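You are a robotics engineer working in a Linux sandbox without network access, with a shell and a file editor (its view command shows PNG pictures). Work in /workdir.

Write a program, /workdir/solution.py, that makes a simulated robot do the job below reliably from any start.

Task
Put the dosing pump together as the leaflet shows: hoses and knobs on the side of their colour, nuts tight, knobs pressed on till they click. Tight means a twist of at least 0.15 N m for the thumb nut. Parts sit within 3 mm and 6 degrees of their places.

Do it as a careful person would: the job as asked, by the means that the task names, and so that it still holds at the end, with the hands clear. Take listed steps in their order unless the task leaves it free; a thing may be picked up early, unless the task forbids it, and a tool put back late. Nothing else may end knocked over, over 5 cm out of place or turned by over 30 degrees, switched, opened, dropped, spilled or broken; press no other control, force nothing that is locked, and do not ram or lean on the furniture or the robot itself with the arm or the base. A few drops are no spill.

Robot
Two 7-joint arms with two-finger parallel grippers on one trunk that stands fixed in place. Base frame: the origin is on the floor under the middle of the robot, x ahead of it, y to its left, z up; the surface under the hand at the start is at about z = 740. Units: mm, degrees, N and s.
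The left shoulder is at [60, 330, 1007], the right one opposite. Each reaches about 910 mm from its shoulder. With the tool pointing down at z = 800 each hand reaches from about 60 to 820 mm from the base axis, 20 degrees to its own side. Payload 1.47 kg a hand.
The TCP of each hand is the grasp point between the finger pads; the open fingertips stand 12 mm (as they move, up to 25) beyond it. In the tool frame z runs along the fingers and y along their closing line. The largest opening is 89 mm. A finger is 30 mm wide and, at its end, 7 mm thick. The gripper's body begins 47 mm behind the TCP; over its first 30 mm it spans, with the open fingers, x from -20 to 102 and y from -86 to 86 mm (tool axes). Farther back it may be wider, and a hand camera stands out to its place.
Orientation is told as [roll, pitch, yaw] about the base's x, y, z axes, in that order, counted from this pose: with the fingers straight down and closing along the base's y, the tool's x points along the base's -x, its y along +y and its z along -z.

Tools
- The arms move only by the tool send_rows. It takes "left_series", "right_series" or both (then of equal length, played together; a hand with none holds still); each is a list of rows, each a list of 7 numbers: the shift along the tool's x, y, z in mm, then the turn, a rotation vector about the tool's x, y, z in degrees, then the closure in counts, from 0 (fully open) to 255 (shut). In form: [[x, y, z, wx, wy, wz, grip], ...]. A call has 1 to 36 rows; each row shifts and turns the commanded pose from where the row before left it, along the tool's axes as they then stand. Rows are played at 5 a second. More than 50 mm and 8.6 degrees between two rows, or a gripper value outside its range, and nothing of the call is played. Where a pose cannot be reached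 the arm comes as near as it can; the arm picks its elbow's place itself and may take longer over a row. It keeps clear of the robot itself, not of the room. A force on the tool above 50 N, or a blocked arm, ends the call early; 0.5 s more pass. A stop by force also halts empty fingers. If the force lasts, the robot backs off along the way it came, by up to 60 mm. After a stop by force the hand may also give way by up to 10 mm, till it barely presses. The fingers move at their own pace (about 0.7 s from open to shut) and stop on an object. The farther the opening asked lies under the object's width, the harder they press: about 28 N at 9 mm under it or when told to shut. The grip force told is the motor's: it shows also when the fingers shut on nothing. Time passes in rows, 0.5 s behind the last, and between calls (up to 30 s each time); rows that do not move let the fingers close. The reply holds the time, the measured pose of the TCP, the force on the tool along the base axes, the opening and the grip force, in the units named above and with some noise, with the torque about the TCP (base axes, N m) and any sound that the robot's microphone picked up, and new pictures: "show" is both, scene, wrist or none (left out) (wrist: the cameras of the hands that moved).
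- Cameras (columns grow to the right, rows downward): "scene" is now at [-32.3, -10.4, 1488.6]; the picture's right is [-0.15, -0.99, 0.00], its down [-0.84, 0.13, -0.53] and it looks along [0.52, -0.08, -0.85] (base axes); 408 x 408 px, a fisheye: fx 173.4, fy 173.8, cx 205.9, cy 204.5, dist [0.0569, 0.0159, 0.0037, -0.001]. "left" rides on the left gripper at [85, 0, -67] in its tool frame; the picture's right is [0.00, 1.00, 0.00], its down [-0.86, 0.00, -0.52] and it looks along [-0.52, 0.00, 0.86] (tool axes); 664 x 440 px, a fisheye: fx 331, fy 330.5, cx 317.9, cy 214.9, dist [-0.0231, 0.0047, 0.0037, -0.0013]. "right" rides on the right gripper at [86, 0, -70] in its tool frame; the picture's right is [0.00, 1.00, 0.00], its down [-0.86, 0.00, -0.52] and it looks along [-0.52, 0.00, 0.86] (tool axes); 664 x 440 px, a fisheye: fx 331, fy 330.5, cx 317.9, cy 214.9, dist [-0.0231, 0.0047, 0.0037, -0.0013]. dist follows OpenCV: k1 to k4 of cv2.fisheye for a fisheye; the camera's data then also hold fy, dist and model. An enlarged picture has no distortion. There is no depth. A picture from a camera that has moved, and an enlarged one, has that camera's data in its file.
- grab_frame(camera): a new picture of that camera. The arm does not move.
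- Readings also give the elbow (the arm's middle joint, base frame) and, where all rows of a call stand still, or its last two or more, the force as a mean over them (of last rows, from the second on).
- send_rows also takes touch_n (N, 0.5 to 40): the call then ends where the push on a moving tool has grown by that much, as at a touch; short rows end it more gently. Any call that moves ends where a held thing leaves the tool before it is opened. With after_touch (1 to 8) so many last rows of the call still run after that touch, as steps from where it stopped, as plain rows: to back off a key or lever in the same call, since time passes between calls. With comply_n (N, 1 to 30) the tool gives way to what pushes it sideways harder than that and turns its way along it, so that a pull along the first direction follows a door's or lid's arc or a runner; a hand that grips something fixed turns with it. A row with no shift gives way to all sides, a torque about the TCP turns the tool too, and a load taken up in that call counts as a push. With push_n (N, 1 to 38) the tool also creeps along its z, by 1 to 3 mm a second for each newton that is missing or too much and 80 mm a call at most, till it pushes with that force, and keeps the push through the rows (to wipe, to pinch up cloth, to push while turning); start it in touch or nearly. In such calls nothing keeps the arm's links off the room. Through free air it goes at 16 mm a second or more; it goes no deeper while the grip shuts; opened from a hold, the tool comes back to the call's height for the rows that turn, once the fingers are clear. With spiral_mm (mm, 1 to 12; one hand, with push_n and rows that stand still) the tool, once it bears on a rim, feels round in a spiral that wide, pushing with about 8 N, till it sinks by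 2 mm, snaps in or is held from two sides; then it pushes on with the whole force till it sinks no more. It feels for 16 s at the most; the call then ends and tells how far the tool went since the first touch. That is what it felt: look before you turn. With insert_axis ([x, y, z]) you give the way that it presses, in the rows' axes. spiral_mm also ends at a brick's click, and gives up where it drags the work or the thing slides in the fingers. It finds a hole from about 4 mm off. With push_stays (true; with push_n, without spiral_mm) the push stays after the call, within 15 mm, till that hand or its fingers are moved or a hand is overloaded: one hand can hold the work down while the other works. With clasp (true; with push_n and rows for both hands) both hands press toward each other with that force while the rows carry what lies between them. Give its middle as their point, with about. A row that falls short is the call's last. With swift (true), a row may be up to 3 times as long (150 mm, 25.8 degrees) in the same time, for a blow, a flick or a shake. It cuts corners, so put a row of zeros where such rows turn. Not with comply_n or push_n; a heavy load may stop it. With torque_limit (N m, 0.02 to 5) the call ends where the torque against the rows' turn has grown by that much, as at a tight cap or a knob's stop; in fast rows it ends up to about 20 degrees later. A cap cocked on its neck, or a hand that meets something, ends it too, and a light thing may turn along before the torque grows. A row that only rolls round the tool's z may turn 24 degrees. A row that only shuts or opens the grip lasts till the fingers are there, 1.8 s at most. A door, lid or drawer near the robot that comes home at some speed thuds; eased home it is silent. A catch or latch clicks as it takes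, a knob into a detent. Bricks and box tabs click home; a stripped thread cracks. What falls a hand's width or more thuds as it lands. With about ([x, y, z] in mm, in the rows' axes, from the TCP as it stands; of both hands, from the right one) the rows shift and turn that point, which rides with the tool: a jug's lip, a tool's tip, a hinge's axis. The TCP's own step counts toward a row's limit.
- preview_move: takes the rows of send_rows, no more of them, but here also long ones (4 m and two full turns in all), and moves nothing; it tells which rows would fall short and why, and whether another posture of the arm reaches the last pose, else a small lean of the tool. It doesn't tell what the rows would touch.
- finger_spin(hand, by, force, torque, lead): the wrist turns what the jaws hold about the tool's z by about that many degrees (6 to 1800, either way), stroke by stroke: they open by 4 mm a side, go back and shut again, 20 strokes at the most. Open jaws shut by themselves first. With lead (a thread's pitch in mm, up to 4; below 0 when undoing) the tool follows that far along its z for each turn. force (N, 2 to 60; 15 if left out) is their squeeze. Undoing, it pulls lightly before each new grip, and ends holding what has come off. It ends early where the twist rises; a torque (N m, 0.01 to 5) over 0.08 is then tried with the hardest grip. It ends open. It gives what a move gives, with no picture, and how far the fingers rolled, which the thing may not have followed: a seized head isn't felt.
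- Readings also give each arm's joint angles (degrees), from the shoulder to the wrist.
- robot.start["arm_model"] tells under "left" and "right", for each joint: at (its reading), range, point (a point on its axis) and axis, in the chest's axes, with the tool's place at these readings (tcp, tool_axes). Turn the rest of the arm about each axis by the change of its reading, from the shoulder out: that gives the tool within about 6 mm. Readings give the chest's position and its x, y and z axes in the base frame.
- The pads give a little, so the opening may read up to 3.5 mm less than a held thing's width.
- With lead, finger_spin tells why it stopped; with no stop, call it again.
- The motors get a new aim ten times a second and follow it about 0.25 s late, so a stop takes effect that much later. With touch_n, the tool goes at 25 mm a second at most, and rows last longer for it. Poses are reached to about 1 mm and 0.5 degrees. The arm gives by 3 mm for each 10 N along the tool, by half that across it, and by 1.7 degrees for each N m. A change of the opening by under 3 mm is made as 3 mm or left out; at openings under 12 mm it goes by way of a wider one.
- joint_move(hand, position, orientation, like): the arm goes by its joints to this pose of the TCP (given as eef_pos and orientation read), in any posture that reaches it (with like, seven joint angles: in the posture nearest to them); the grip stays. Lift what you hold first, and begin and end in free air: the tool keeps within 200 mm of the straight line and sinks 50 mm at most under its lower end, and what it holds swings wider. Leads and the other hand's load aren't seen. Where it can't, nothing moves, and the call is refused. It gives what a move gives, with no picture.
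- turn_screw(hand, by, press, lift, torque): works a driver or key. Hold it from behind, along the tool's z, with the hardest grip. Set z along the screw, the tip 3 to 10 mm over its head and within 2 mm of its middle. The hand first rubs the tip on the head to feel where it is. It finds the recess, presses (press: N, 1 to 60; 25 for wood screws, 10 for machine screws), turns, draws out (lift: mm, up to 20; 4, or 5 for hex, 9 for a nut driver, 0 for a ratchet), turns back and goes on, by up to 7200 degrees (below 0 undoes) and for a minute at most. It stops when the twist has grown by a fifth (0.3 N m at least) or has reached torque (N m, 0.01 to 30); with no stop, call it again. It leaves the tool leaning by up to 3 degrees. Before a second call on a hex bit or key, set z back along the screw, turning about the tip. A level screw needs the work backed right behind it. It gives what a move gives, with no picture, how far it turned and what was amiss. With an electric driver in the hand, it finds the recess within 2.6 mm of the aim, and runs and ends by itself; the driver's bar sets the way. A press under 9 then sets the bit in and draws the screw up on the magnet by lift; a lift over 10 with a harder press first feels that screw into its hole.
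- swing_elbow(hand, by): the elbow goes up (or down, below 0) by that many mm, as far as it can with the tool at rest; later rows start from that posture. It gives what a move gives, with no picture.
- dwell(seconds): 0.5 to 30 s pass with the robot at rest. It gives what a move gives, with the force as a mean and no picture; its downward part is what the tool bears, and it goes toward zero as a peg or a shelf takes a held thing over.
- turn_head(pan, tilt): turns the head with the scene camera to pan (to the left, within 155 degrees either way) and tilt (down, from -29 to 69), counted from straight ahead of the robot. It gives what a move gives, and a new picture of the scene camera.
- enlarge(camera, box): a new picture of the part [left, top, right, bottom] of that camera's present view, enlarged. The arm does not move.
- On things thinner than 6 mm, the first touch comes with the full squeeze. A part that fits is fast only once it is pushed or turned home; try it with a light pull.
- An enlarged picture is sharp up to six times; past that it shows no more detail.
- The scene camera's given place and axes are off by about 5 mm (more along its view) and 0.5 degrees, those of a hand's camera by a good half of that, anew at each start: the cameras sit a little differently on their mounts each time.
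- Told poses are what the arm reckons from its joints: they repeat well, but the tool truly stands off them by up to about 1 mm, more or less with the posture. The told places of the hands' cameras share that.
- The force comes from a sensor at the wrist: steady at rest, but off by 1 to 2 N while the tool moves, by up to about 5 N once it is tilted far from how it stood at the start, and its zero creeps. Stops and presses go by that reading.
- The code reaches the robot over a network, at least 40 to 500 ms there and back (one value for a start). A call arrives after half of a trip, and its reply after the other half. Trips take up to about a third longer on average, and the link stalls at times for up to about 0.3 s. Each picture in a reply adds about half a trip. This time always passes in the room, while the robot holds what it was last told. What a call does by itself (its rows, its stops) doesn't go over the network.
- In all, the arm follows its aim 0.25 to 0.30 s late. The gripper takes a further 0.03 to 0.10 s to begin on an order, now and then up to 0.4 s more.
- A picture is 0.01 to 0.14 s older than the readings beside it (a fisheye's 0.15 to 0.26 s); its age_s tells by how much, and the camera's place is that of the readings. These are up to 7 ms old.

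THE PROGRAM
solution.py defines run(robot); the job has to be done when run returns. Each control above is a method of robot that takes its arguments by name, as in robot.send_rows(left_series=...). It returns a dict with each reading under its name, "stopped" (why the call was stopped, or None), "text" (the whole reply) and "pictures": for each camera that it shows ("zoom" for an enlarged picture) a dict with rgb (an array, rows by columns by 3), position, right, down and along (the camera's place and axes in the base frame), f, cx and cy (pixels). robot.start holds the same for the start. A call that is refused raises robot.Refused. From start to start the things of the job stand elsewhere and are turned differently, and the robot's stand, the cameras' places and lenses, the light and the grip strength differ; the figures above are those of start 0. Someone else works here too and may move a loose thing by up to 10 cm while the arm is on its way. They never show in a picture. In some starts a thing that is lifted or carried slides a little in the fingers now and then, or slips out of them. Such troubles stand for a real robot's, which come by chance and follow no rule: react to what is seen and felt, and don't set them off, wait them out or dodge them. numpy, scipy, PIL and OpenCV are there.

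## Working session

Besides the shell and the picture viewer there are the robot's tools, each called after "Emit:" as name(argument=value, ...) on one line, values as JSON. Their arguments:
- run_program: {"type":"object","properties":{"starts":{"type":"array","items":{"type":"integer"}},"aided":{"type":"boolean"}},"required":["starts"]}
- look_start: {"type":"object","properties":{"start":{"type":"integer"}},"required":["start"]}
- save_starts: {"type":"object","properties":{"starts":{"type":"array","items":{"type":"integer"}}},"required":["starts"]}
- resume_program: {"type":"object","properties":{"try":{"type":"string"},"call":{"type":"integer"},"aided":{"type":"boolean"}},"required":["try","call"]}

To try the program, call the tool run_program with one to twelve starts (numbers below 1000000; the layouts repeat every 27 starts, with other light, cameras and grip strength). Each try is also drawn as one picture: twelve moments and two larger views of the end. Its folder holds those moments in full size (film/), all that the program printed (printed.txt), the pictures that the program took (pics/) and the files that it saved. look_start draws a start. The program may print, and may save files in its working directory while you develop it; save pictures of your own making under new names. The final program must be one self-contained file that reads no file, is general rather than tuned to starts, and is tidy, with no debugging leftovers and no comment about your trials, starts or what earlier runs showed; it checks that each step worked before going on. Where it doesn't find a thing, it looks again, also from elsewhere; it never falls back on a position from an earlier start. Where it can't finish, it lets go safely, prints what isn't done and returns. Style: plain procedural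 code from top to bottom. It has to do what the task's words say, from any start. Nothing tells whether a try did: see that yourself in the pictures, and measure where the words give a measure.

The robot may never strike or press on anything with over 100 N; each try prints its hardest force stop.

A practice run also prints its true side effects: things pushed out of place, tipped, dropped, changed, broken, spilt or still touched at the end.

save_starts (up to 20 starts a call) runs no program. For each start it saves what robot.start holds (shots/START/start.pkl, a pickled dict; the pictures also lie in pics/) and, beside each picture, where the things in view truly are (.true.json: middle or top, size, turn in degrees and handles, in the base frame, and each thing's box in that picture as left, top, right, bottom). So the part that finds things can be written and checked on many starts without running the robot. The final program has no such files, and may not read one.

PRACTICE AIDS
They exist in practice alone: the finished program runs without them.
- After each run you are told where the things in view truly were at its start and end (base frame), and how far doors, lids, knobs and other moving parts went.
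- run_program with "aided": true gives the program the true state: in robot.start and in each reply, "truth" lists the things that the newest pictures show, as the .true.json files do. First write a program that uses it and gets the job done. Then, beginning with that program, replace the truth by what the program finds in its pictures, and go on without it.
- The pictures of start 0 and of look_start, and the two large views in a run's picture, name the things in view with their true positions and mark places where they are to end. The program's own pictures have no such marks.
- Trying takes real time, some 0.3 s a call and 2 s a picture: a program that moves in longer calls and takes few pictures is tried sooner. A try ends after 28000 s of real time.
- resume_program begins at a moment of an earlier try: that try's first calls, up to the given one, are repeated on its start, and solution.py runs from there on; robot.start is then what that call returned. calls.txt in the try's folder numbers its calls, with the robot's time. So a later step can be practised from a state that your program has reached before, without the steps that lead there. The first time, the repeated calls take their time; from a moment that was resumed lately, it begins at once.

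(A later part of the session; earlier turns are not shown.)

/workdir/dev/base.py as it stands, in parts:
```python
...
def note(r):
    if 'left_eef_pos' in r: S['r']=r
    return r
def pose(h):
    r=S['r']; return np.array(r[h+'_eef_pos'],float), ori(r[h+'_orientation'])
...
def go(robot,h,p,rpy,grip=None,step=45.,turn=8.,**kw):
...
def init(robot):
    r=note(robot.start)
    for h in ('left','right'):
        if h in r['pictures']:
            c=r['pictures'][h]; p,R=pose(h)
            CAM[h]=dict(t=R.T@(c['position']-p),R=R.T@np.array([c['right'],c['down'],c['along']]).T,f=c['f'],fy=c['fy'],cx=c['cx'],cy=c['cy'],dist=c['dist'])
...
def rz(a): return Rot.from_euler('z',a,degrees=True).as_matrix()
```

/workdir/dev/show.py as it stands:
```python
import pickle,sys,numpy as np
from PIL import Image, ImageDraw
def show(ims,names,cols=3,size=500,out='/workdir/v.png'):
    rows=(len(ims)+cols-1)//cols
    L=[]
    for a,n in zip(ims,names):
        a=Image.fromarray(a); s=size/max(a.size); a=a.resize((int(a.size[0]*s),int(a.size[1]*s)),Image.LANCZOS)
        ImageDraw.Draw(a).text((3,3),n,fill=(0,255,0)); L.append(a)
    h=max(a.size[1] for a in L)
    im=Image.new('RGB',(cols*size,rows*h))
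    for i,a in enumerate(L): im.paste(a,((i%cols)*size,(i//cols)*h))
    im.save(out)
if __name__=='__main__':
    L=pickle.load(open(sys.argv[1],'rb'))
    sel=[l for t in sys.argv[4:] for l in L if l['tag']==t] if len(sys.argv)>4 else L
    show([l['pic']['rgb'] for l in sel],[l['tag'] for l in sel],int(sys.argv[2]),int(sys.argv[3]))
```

View /workdir/v.png

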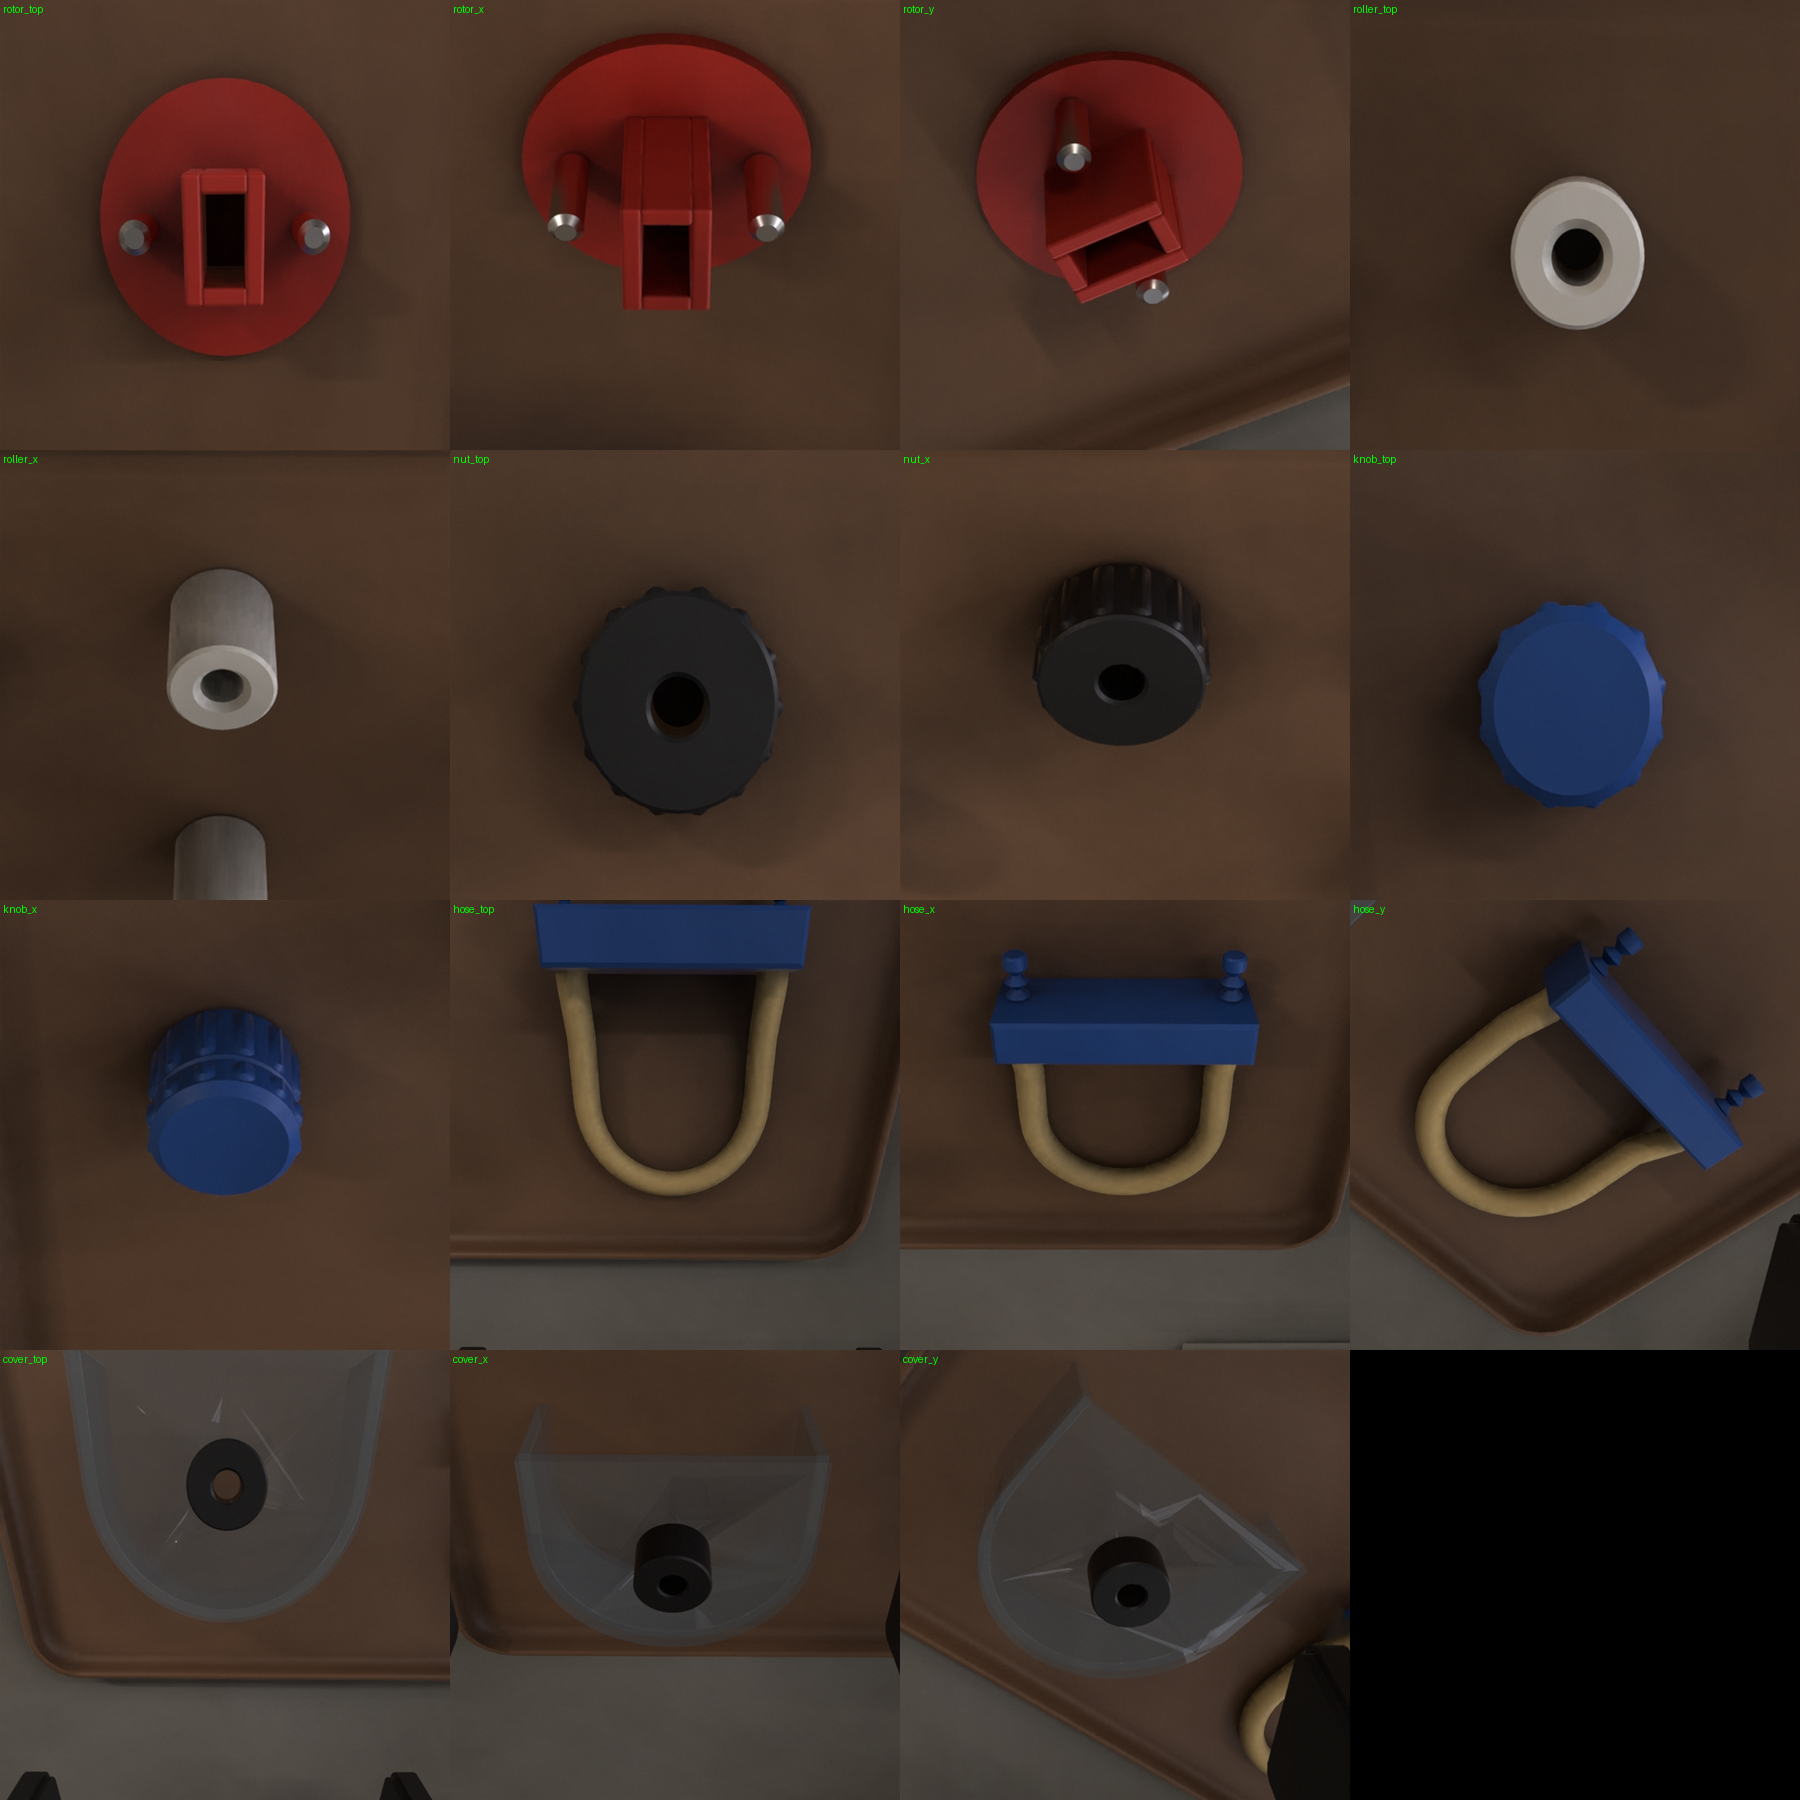

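```bash
cd /workdir; cat > dev/e3.py <<'E'
def pr(tag,r,h='right'):
    note(r); print(tag,r['clock'],r[h+'_eef_pos'],r[h+'_orientation'],r[h+'_wrist_force'],r[h+'_opening'],r[h+'_gripper_force'],r['stopped'],r[h+'_joint angles'])
def run(robot):
    init(robot); h='right'
    r=robot.turn_head(pan=0,tilt=35)
    for t in r['truth']: 
        if 'leaf' in t['name'] or 'tray' in t['name']: print(t)
    p0,Ra=pose(h)
    pr('a',robot.send_rows(right_series=[[0,-40,30,0,0,0,0]]*4))
    print('cmd',p0+Ra@[0,-160,120])
    for i in range(3): pr('dwell',robot.dwell(seconds=0.5))
    for i in range(2): pr('zero',robot.send_rows(right_series=[[0,0,0,0,0,0,0]]))
    for d in ([.3,0,0],[.3,0,0],[.3,0,0],[-.3,0,0],[-.3,0,0],[-.3,0,0],[0,.5,0],[0,.5,0],[0,-.5,0],[0,-.5,0],[0,0,1],[0,0,1],[0,0,-1],[0,0,-1]):
        pr(str(d),robot.send_rows(right_series=[[*d,0,0,0,0]]))
    for g in (30,60,90,120,150,180,200,220,240,255,0):
        pr('g%d'%g,robot.send_rows(right_series=[[0,0,0,0,0,0,g]]))
    # fingertip depth versus opening: touch the table
    go(robot,h,[400,-150,850],[0,0,-90])
    for g in (0,60,120,170,200,255):
        go(robot,h,[400,-150,775],[0,0,-90],grip=g)
        r=robot.send_rows(right_series=[[0,0,1,0,0,0,g]]*30,touch_n=3); pr('touch%d'%g,r)
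        pr('dwell',robot.dwell(seconds=0.5))
        pr('up',robot.send_rows(right_series=[[0,0,-10,0,0,0,g]]))
    print(r['text'])
    print(robot.preview_move(right_series=[[0,400,-100,0,0,0,0],[0,400,0,0,0,0,0]]))
E
cat dev/base.py dev/e3.py > solution.py
```

```text
(no output)
```

Emit:
run_program(starts=[0], aided=true)

```text
start 0: the program ran to its end; ended at 89 s after 58 calls; force stops 0; side effects: none; picture: runs/007_start0/film.png
truly, at the start (base frame, mm): dosing pump middle [592.0, 54.0, 792.0], turned -157.0 degrees; pump rotor middle [527.0, 258.0, 756.0], turned -84.0 degrees; pump roller middle [500.0, 321.0, 753.0], turned -84.0 degrees; pump roller middle [550.0, 326.0, 753.0], turned -84.0 degrees; yellow pump hose middle [642.0, 285.0, 755.0], turned -84.0 degrees; pump cover middle [633.0, 399.0, 765.0], turned -84.0 degrees; pump rotor middle [515.0, -150.0, 756.0], turned -90.0 degrees; pump roller middle [495.0, -215.0, 753.0], turned -90.0 degrees; pump roller middle [545.0, -215.0, 753.0], turned -90.0 degrees; blue pump hose middle [632.0, -165.0, 755.0], turned -90.0 degrees; pump cover middle [635.0, -280.0, 765.0], turned -90.0 degrees; thumb nut middle [500.0, 371.0, 750.0], turned -84.0 degrees; yellow speed knob middle [530.0, 424.0, 753.0], turned -84.0 degrees; thumb nut middle [500.0, -265.0, 750.0], turned -90.0 degrees; blue speed knob middle [535.0, -315.0, 753.0], turned -90.0 degrees; brown rinse aid tray middle [580.0, -225.0, 746.0], turned -90.0 degrees
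truly, at the end (base frame, mm): dosing pump middle [592.0, 54.0, 792.0], turned -157.0 degrees; pump rotor middle [527.0, 258.0, 756.0], turned -84.0 degrees; pump roller middle [500.0, 321.0, 753.0], turned -84.0 degrees; pump roller middle [550.0, 326.0, 753.0], turned -84.0 degrees; yellow pump hose middle [642.0, 285.0, 755.0], turned -84.0 degrees; pump cover middle [633.0, 399.0, 765.0], turned -84.0 degrees; pump rotor middle [515.0, -150.0, 756.0], turned -90.0 degrees; pump roller middle [495.0, -215.0, 753.0], turned -90.0 degrees; pump roller middle [545.0, -215.0, 753.0], turned -90.0 degrees; blue pump hose middle [632.0, -165.0, 755.0], turned -90.0 degrees; pump cover middle [635.0, -280.0, 765.0], turned -90.0 degrees; thumb nut middle [500.0, 371.0, 750.0], turned -84.0 degrees; yellow speed knob middle [530.0, 424.0, 753.0], turned -84.0 degrees; thumb nut middle [500.0, -265.0, 750.0], turned -90.0 degrees; blue speed knob middle [535.0, -315.0, 753.0], turned -90.0 degrees; brown rinse aid tray middle [580.0, -225.0, 746.0], turned -90.0 degrees
 the last pose from here)', 'right hand would fall short': 'row 1, 2 (row 1: the arm is stretched; short by 48.0 mm and 0.0 degrees; no clear posture reaches the last pose from here)', 'truth': [{'name': 'dosing pump', 'centre': [592.0, 54.0, 792.0], 'size': [230.0, 160.0, 104.0], 'yaw': -157.0, 'tilt': 0, 'foot_top_z': [740.0, 844.0]}, {'name': 'pump rotor', 'centre': [527.0, 258.0, 756.0], 'size': [43.0, 43.0, 24.0], 'yaw': -84.0, 'tilt': 0, 'foot_top_z': [744.0, 768.0]}, {'name': 'pump roller', 'centre': [500.0, 321.0, 753.0], 'size': [15.0, 15.0, 18.0], 'yaw': -84.0, 'tilt': 0, 'foot_top_z': [744.0, 762.0]}, {'name': 'pump roller', 'centre': [550.0, 326.0, 753.0], 'size': [15.0, 15.0, 18.0], 'yaw': -84.0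, 'tilt': 0, 'foot_top_z': [744.0, 762.0]}, {'name': 'yellow pump hose', 'centre': [642.0, 285.0, 755.0], 'size': [65.0, 91.0, 26.0], 'yaw': -84.0, 'tilt': 0, 'foot_top_z': [742.0, 768.0]}, {'name': 'pump cover', 'centre': [633.0, 399.0, 765.0], 'size': [78.0, 68.0, 42.0], 'yaw': -84.0, 'tilt': 0, 'foot_top_z': [744.0, 786.0]}, {'name': 'pump rotor', 'centre': [515.0, -150.0, 756.0], 'size': [43.0, 43.0, 24.0], 'yaw': -90.0, 'tilt': 0, 'foot_top_z': [744.0, 768.0]}, {'name': 'pump roller', 'centre': [495.0, -215.0, 753.0], 'size': [15.0, 15.0, 18.0], 'yaw': -90.0, 'tilt': 0, 'foot_top_z': [744.0, 762.0]}, {'name': 'pump roller', 'centre': [545.0, -215.0, 753.0], 'size': [15.0, 15.0, 18.0], 'yaw': -90.0, 'tilt': 0, 'foot_top_z': [744.0, 762.0]}, {'name': 'blue pump hose', 'centre': [632.0, -165.0, 755.0], 'size': [65.0, 91.0, 26.0], 'yaw': -90.0, 'tilt': 0, 'foot_top_z': [742.0, 768.0]}, {'name': 'pump cover', 'centre': [635.0, -280.0, 765.0], 'size': [78.0, 68.0, 42.0], 'yaw': -90.0, 'tilt': 0, 'foot_top_z': [744.0, 786.0]}, {'name': 'thumb nut', 'centre': [500.0, 371.0, 750.0], 'size': [25.0, 25.0, 13.0], 'yaw': -84.0, 'tilt': 0, 'foot_top_z': [744.0, 757.0]}, {'name': 'yellow speed knob', 'centre': [530.0, 424.0, 753.0], 'size': [22.0, 22.0, 18.0], 'yaw': -84.0, 'tilt': 0, 'foot_top_z': [744.0, 762.0]}, {'name': 'thumb nut', 'centre': [500.0, -265.0, 750.0], 'size': [25.0, 25.0, 13.0], 'yaw': -90.0, 'tilt': 0, 'foot_top_z': [744.0, 757.0]}, {'name': 'blue speed knob', 'centre': [535.0, -315.0, 753.0], 'size': [22.0, 22.0, 18.0], 'yaw': -90.0, 'tilt': 0, 'foot_top_z': [744.0, 762.0]}, {'name': 'brown rinse aid tray', 'centre': [580.0, -225.0, 746.0], 'size': [260.0, 240.0, 13.0], 'yaw': -90.0, 'tilt': 0, 'foot_top_z': [740.0, 753.0]}], 'pictures': {}}
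```

```bash
cd /workdir; cat $(ls -d runs/* | tail -1)/printed.txt | cut -c1-400
```

```text
{'name': 'brown rinse aid tray', 'centre': [580.0, -225.0, 746.0], 'size': [260.0, 240.0, 13.0], 'yaw': -90.0, 'tilt': 0, 'foot_top_z': [740.0, 753.0]}
a 3.2 [451.5, -260.4, 917.2] [0.1, 0.1, 0.1] [-0.3, 0.3, 0.0] 88.8 0.0 None [21.5, -10.3, -11.2, 136.5, -2.3, 53.7, -168.2]
cmd [ 451.8 -260.1  917.8]
dwell 4.5 [451.6, -259.9, 917.7] [0.0, 0.0, 0.0] [-0.2, 0.2, -0.3] 88.8 0.1 None [21.5, -10.4, -11.1, 136.5, -2.5, 53.8, -167.9]
dwell 5.8 [451.6, -259.9, 917.6] [0.0, 0.0, 0.0] [0.1, 0.3, -0.1] 88.8 0.1 None [21.5, -10.4, -11.1, 136.5, -2.5, 53.8, -167.9]
dwell 7.1 [451.6, -259.9, 917.6] [0.0, 0.0, 0.0] [-0.1, 0.3, -0.1] 88.8 0.1 None [21.5, -10.4, -11.1, 136.5, -2.5, 53.8, -167.9]
zero 8.2 [451.6, -259.9, 917.6] [0.0, 0.0, 0.0] [0.0, 0.1, 0.0] 88.8 0.1 None [21.5, -10.4, -11.1, 136.5, -2.5, 53.8, -167.9]
zero 9.2 [451.6, -259.9, 917.6] [0.0, 0.0, 0.0] [0.0, 0.2, 0.0] 88.8 0.0 None [21.5, -10.4, -11.1, 136.5, -2.5, 53.8, -167.9]
[0.3, 0, 0] 10.2 [451.6, -259.9, 917.6] [0.0, 0.0, 0.0] [-0.1, 0.3, 0.0] 88.8 0.1 None [21.5, -10.4, -11.1, 136.5, -2.5, 53.8, -167.9]
[0.3, 0, 0] 11.2 [451.6, -259.9, 917.6] [0.0, 0.0, 0.0] [0.0, 0.0, -0.1] 88.8 0.1 None [21.5, -10.4, -11.1, 136.5, -2.5, 53.8, -167.9]
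[0.3, 0, 0] 12.3 [450.7, -260.0, 917.5] [0.0, 0.0, 0.0] [0.1, 0.3, 0.0] 88.8 0.1 None [21.5, -10.6, -11.0, 136.7, -2.5, 53.7, -167.8]
[-0.3, 0, 0] 13.4 [451.5, -259.9, 917.7] [0.0, 0.0, 0.0] [0.0, 0.1, -0.3] 88.8 0.1 None [21.5, -10.4, -11.1, 136.5, -2.5, 53.8, -167.9]
[-0.3, 0, 0] 14.4 [451.5, -259.8, 917.6] [0.0, 0.0, 0.0] [0.1, 0.2, -0.2] 88.8 0.0 None [21.5, -10.4, -11.1, 136.5, -2.5, 53.8, -167.9]
[-0.3, 0, 0] 15.4 [451.5, -259.8, 917.6] [0.0, 0.0, 0.0] [0.2, 0.1, -0.3] 88.8 0.0 None [21.5, -10.4, -11.1, 136.5, -2.5, 53.8, -167.9]
[0, 0.5, 0] 16.5 [451.5, -259.8, 917.6] [0.0, 0.0, 0.0] [-0.1, 0.3, -0.2] 88.8 0.1 None [21.5, -10.4, -11.1, 136.5, -2.5, 53.8, -167.9]
[0, 0.5, 0] 17.6 [451.5, -258.8, 917.6] [0.0, 0.0, 0.0] [0.2, 0.1, -0.2] 88.8 0.1 None [21.6, -10.3, -11.0, 136.4, -2.4, 53.8, -167.8]
[0, -0.5, 0] 18.6 [451.5, -258.9, 917.5] [0.0, 0.0, 0.0] [0.1, 0.0, -0.2] 88.8 0.0 None [21.6, -10.3, -11.0, 136.4, -2.4, 53.8, -167.8]
[0, -0.5, 0] 19.6 [451.6, -260.2, 917.4] [0.0, 0.0, 0.0] [0.0, 0.4, -0.3] 88.8 0.1 None [21.5, -10.4, -11.1, 136.5, -2.5, 53.8, -167.9]
[0, 0, 1] 20.7 [451.4, -259.8, 916.7] [0.0, 0.0, 0.0] [0.1, 0.1, -0.3] 88.8 0.1 None [21.5, -10.3, -11.1, 136.6, -2.4, 53.6, -167.9]
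[0, 0, 1] 21.7 [451.6, -259.8, 915.6] [0.0, 0.0, 0.0] [0.2, 0.1, -0.2] 88.8 0.1 None [21.5, -10.2, -11.1, 136.7, -2.4, 53.4, -167.9]
[0, 0, -1] 22.8 [451.6, -259.6, 916.4] [0.0, 0.0, 0.0] [0.2, -0.1, -0.2] 88.8 0.0 None [21.5, -10.3, -11.0, 136.6, -2.4, 53.6, -167.9]
[0, 0, -1] 23.9 [451.7, -259.8, 917.4] [0.0, 0.0, 0.0] [-0.1, 0.2, -0.1] 88.8 0.1 None [21.5, -10.4, -11.0, 136.5, -2.5, 53.7, -167.9]
g30 25.1 [451.7, -259.8, 917.5] [0.0, 0.0, 0.0] [0.0, 0.0, -0.3] 78.9 0.0 None [21.5, -10.4, -11.0, 136.5, -2.5, 53.7, -167.9]
g60 26.4 [451.7, -259.8, 917.5] [0.0, 0.0, 0.0] [-0.2, 0.0, 0.0] 68.1 0.1 None [21.5, -10.4, -11.0, 136.5, -2.5, 53.7, -167.9]
g90 27.7 [451.7, -259.8, 917.5] [0.0, 0.0, 0.0] [-0.1, 0.1, -0.3] 58.0 0.1 None [21.5, -10.4, -11.0, 136.5, -2.5, 53.7, -167.9]
g120 28.9 [451.7, -259.8, 917.5] [0.0, 0.0, 0.0] [0.0, 0.0, -0.2] 46.7 0.0 None [21.5, -10.4, -11.0, 136.5, -2.5, 53.7, -167.9]
g150 30.2 [451.7, -259.8, 917.5] [0.0, 0.0, 0.0] [0.1, -0.2, -0.2] 36.8 0.2 None [21.5, -10.4, -11.0, 136.5, -2.5, 53.7, -167.9]
g180 31.4 [451.7, -259.8, 917.5] [0.0, 0.0, 0.0] [0.1, -0.1, -0.2] 26.0 0.0 None [21.5, -10.4, -11.0, 136.5, -2.5, 53.7, -167.9]
g200 32.7 [451.7, -259.8, 917.5] [0.0, 0.0, 0.0] [-0.1, -0.1, -0.1] 18.9 0.0 None [21.5, -10.4, -11.0, 136.5, -2.5, 53.7, -167.9]
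g220 34.0 [451.7, -259.8, 917.4] [0.0, 0.0, 0.0] [0.0, 0.0, 0.0] 12.0 0.0 None [21.5, -10.4, -11.0, 136.5, -2.5, 53.7, -167.9]
g240 35.3 [451.7, -259.8, 917.5] [0.0, 0.0, 0.0] [0.0, -0.1, -0.3] 6.0 0.1 None [21.5, -10.4, -11.0, 136.5, -2.5, 53.7, -167.9]
g255 36.5 [451.7, -259.8, 917.4] [0.0, 0.0, 0.0] [-0.1, 0.1, 0.0] 0.0 22.1 None [21.5, -10.4, -11.0, 136.5, -2.5, 53.7, -167.9]
g0 38.2 [451.7, -259.8, 917.5] [0.0, 0.0, 0.0] [0.0, 0.0, -0.3] 88.8 0.0 None [21.5, -10.4, -11.0, 136.5, -2.5, 53.7, -167.9]
right go [ 400 -150  850] [0, 0, -90] -> [399.9, -149.8, 850.7] [-0.2, -0.2, -90.1] F [0.2, -0.1, -0.3] T [0.04, 0.01, 0.01] op 88.8 0.0 None t 41.4
right go [ 400 -150  775] [0, 0, -90] -> [400.5, -150.1, 775.9] [-0.1, 0.2, -89.9] F [0.2, -0.3, -0.3] T [0.07, 0.01, 0.01] op 88.8 0.0 None t 42.7
touch0 48.5 [400.2, -149.9, 752.2] [0.0, 0.2, -89.9] [0.3, 0.1, 0.0] 88.8 0.1 stopped in row 25 (right hand): the force on the tool changed by as much as was asked; the commanded pose now lies on the row's line, as far along as the tool got [21.8, 10.7, 5.6, 146.8, -2.3, 22.5, -60.7]
dwell 50.0 [400.3, -149.9, 752.2] [0.0, 0.2, -89.9] [0.1, 0.0, -0.1] 88.8 0.0 None [21.8, 10.7, 5.6, 146.8, -2.2, 22.5, -60.7]
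up 51.0 [400.1, -150.3, 762.2] [0.0, 0.2, -89.9] [-0.3, 0.4, -0.3] 88.8 0.1 None [21.6, 8.7, 5.9, 146.9, -1.7, 24.3, -61.1]
right go [ 400 -150  775] [0, 0, -90] -> [400.5, -150.0, 775.2] [0.0, 0.2, -89.9] F [0.1, 0.0, -0.8] T [0.01, 0.02, 0.0] op 68.1 0.0 None t 52.6
touch60 57.3 [400.3, -150.0, 759.4] [0.0, 0.2, -89.9] [0.0, 0.0, 0.3] 68.1 0.2 stopped in row 19 (right hand): the force on the tool changed by as much as was asked; the commanded pose now lies on the row's line, as far along as the tool got [21.5, 9.4, 6.0, 146.8, -2.0, 23.8, -60.9]
dwell 58.6 [400.3, -150.0, 759.4] [0.0, 0.2, -89.9] [-0.2, -0.1, -0.1] 68.1 0.8 None [21.5, 9.4, 6.0, 146.8, -2.0, 23.8, -60.9]
up 59.8 [399.9, -150.3, 769.0] [0.0, 0.2, -89.9] [0.2, 0.1, -0.6] 68.1 0.1 None [21.3, 7.5, 6.3, 146.9, -1.4, 25.6, -61.3]
right go [ 400 -150  775] [0, 0, -90] -> [400.0, -149.1, 774.8] [0.0, -0.3, -89.9] F [0.0, 0.2, -0.4] T [-0.02, 0.0, 0.0] op 46.7 0.0 None t 61.3
touch120 64.9 [400.2, -149.5, 763.2] [0.0, -0.3, -89.9] [-0.1, 0.2, 0.1] 46.7 0.0 stopped in row 14 (right hand): the force on the tool changed by as much as was asked; the commanded pose now lies on the row's line, as far along as the tool got [21.6, 8.7, 6.1, 146.5, -2.8, 25.0, -60.0]
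dwell 66.2 [400.3, -149.5, 763.2] [0.0, -0.3, -89.9] [0.0, 0.1, 0.2] 46.7 0.1 None [21.6, 8.7, 6.1, 146.5, -2.8, 25.0, -60.0]
up 67.3 [400.1, -149.5, 772.9] [0.0, -0.3, -89.9] [0.2, -0.1, -0.6] 46.7 0.0 None [21.5, 6.9, 6.3, 146.5, -2.3, 26.8, -60.4]
right go [ 400 -150  775] [0, 0, -90] -> [400.4, -149.7, 775.2] [0.0, 0.2, -90.4] F [0.1, 0.2, -0.4] T [-0.03, 0.02, 0.0] op 29.9 0.1 None t 68.5
touch170 72.0 [400.5, -149.8, 764.6] [0.0, 0.2, -90.4] [0.1, 0.0, -0.1] 29.9 0.0 stopped in row 13 (right hand): the force on the tool changed by as much as was asked; the commanded pose now lies on the row's line, as far along as the tool got [21.2, 8.4, 6.3, 146.7, -1.8, 24.9, -60.6]
dwell 73.3 [400.4, -149.9, 764.7] [0.0, 0.2, -90.4] [0.2, 0.1, -0.1] 29.9 0.2 None [21.2, 8.3, 6.3, 146.7, -1.7, 24.9, -60.6]
up 74.5 [400.4, -149.9, 774.7] [0.0, 0.2, -90.4] [0.4, 0.1, -0.5] 29.9 0.0 None [21.1, 6.5, 6.5, 146.8, -1.2, 26.7, -61.0]
right go [ 400 -150  775] [0, 0, -90] -> [400.5, -150.1, 775.8] [0.0, -0.3, -89.9] F [0.2, 0.0, -0.7] T [0.01, 0.03, 0.0] op 18.9 0.0 None t 76.1
touch200 79.3 [399.7, -149.8, 765.3] [0.0, -0.3, -89.9] [0.1, 0.2, 0.0] 18.9 0.0 stopped in row 12 (right hand): the force on the tool changed by as much as was asked; the commanded pose now lies on the row's line, as far along as the tool got [21.3, 8.3, 6.3, 146.7, -2.7, 25.3, -60.1]
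dwell 80.6 [399.7, -149.8, 765.3] [0.0, -0.3, -89.9] [0.2, 0.1, -0.2] 18.9 0.0 None [21.4, 8.3, 6.3, 146.7, -2.7, 25.3, -60.1]
up 81.6 [399.6, -150.0, 775.1] [0.1, -0.3, -89.9] [0.3, 0.1, -0.3] 18.9 0.2 None [21.2, 6.4, 6.6, 146.7, -2.2, 27.0, -60.4]
right go [ 400 -150  775] [0, 0, -90] -> [400.6, -150.1, 775.2] [0.1, 0.3, -89.9] F [0.0, 0.0, -0.4] T [0.0, 0.0, 0.0] op 0.0 22.7 None t 83.2
touch255 86.7 [400.5, -150.3, 764.4] [0.1, 0.2, -89.9] [0.2, 0.0, 0.1] 0.0 23.0 stopped in row 13 (right hand): the force on the tool changed by as much as was asked; the commanded pose now lies on the row's line, as far along as the tool got [20.9, 8.4, 6.5, 146.9, -1.9, 24.6, -61.0]
dwell 88.0 [400.5, -150.3, 764.4] [0.1, 0.3, -89.9] [0.1, 0.2, -0.2] 0.0 23.0 None [20.9, 8.4, 6.5, 146.9, -1.9, 24.6, -61.0]
up 89.1 [400.4, -150.2, 773.6] [0.1, 0.3, -89.8] [0.0, 0.1, -0.4] 0.0 22.9 None [20.8, 6.6, 6.8, 147.0, -1.3, 26.3, -61.4]
clock: 86.7
left_eef_pos: [347.7, 180.3, 1109.8]
left_orientation: [0.1, 0.0, 0.0]
left_wrist_force: [0.4, 0.2, 0.0]
left_wrist_torque: [-0.05, 0.05, 0.01]
left_opening: 88.8
left_gripper_force: 0.1
left_joint angles: [52.0, -30.8, -17.2, 120.4, -8.8, 89.4, -142.8]
left_elbow: [6.1, 424.1, 1283.8]
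right_eef_pos: [400.5, -150.3, 764.4]
right_orientation: [0.1, 0.2, -89.9]
right_wrist_force: [0.2, 0.0, 0.1]
right_wrist_torque: [0.02, 0.02, 0.01]
right_opening: 0.0
right_gripper_force: 23.0
right_joint angles: [20.9, 8.4, 6.5, 146.9, -1.9, 24.6, -61.0]
right_elbow: [146.1, -290.9, 1289.0]
right joints allow a turn about the tool's z of: [280.0, -120.0]
chest position: [0.0, -0.1, 1006.9]
chest axes: [[1.0, 0.0, 0.0], [0.0, 1.0, 0.0], [0.0, 0.0, 1.0]]
head pan, tilt: [0.0, 35.1]
stopped in row 13 (right hand): the force on the tool changed by as much as was asked; the commanded pose now lies on the row's line, as far along as the tool got
{'stopped': None, 'text': 'right hand would fall short: row 1, 2 (row 1: the arm is stretched; short by 48.0 mm and 0.0 degrees; no clear posture reaches the last pose from here)', 'right hand would fall short': 'row 1, 2 (row 1: the arm is stretched; short by 48.0 mm and 0.0 degrees; no clear posture reaches the last pose from here)', 'truth': [{'name': 'dosing pump', 'centre': [592.0, 54.0, 792.
```

```bash
cd /workdir; cat > dev/ortho.py <<'E'
import numpy as np, cv2, pickle, sys
sys.path.insert(0,'/workdir/dev')
from base import ori, rz
from show import show
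def proj(pic,P):
    R=np.array([pic['right'],pic['down'],pic['along']]).T
    q=(P-pic['position'])@R
    return np.stack([pic['cx']+pic['f']*q[...,0]/q[...,2],pic['cy']+pic['f']*q[...,1]/q[...,2]],-1)
def ortho(pic,O,U,V,ur,vr,s=6,grid=10,gain=1.):
    u=np.arange(ur[0],ur[1],1/s); v=np.arange(vr[1],vr[0],-1/s)
    P=np.array(O)+u[None,:,None]*np.array(U)+v[:,None,None]*np.array(V)
    m=proj(pic,P).astype(np.float32)
    im=cv2.remap(pic['rgb'],m[...,0],m[...,1],cv2.INTER_CUBIC)
    im=np.clip(im*gain,0,255).astype(np.uint8)
    ov=im.copy()
    for a in range(int(np.ceil(ur[0]/grid))*grid,int(ur[1])+1,grid):
        x=int(round((a-ur[0])*s)); cv2.line(ov,(x,0),(x,im.shape[0]),(0,255,0),1); cv2.putText(im,str(a),(x+2,im.shape[0]-4),0,.4,(255,255,0))
    for a in range(int(np.ceil(vr[0]/grid))*grid,int(vr[1])+1,grid):
        y=int(round((vr[1]-a)*s)); cv2.line(ov,(0,y),(im.shape[1],y),(0,255,0),1); cv2.putText(im,str(a),(2,y-2),0,.4,(255,255,0))
    return cv2.addWeighted(im,.75,ov,.25,0)
E
python3 - <<'E'
import sys; sys.path.insert(0,'dev')
from ortho import *
L={l['tag']:l for l in pickle.load(open('runs/006_start0/log.pkl','rb'))}
for k in ('all','B0','Bs0'): print({a:b for a,b in L[k]['pic'].items() if a!='rgb'},L[k]['box'])
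R=rz(-157)
ims=[ortho(L[k]['pic'],[592,54,z],R[:,0],R[:,1],(-125,125),(-90,90),s=3.6) for k,z in (('all',790),('K0',790),('K60',790),('K-30',790))]
show(ims,['all','K0','K60','K-30'],2,900)
E
```

```text
{'position': array([ 505.2,   54.9, 1059.9]), 'right': array([-2.e-04,  1.e+00, -1.e-03]), 'down': array([8.560e-01, 7.000e-04, 5.169e-01]), 'along': array([ 5.169e-01, -8.000e-04, -8.560e-01]), 'f': 461.4, 'cx': 332.7, 'cy': 421.7, 'age_s': 0.226} [142, 0, 493, 351]
{'position': array([523.9,  14.1, 956.8]), 'right': array([-3.e-04,  1.e+00, -9.e-04]), 'down': array([8.563e-01, 7.000e-04, 5.166e-01]), 'along': array([ 5.166e-01, -6.000e-04, -8.563e-01]), 'f': 701.4, 'cx': 337.7, 'cy': 583.5, 'age_s': 0.212} [192, 0, 440, 248]
{'position': array([447.8,  13.4, 944.3]), 'right': array([1.0e-04, 1.0e+00, 1.6e-03]), 'down': array([ 0.854 , -0.001 ,  0.5204]), 'along': array([ 0.5204,  0.0013, -0.854 ]), 'f': 1114.1, 'cx': 329.4, 'cy': 185.5, 'age_s': 0.206} [228, 163, 409, 344]
```

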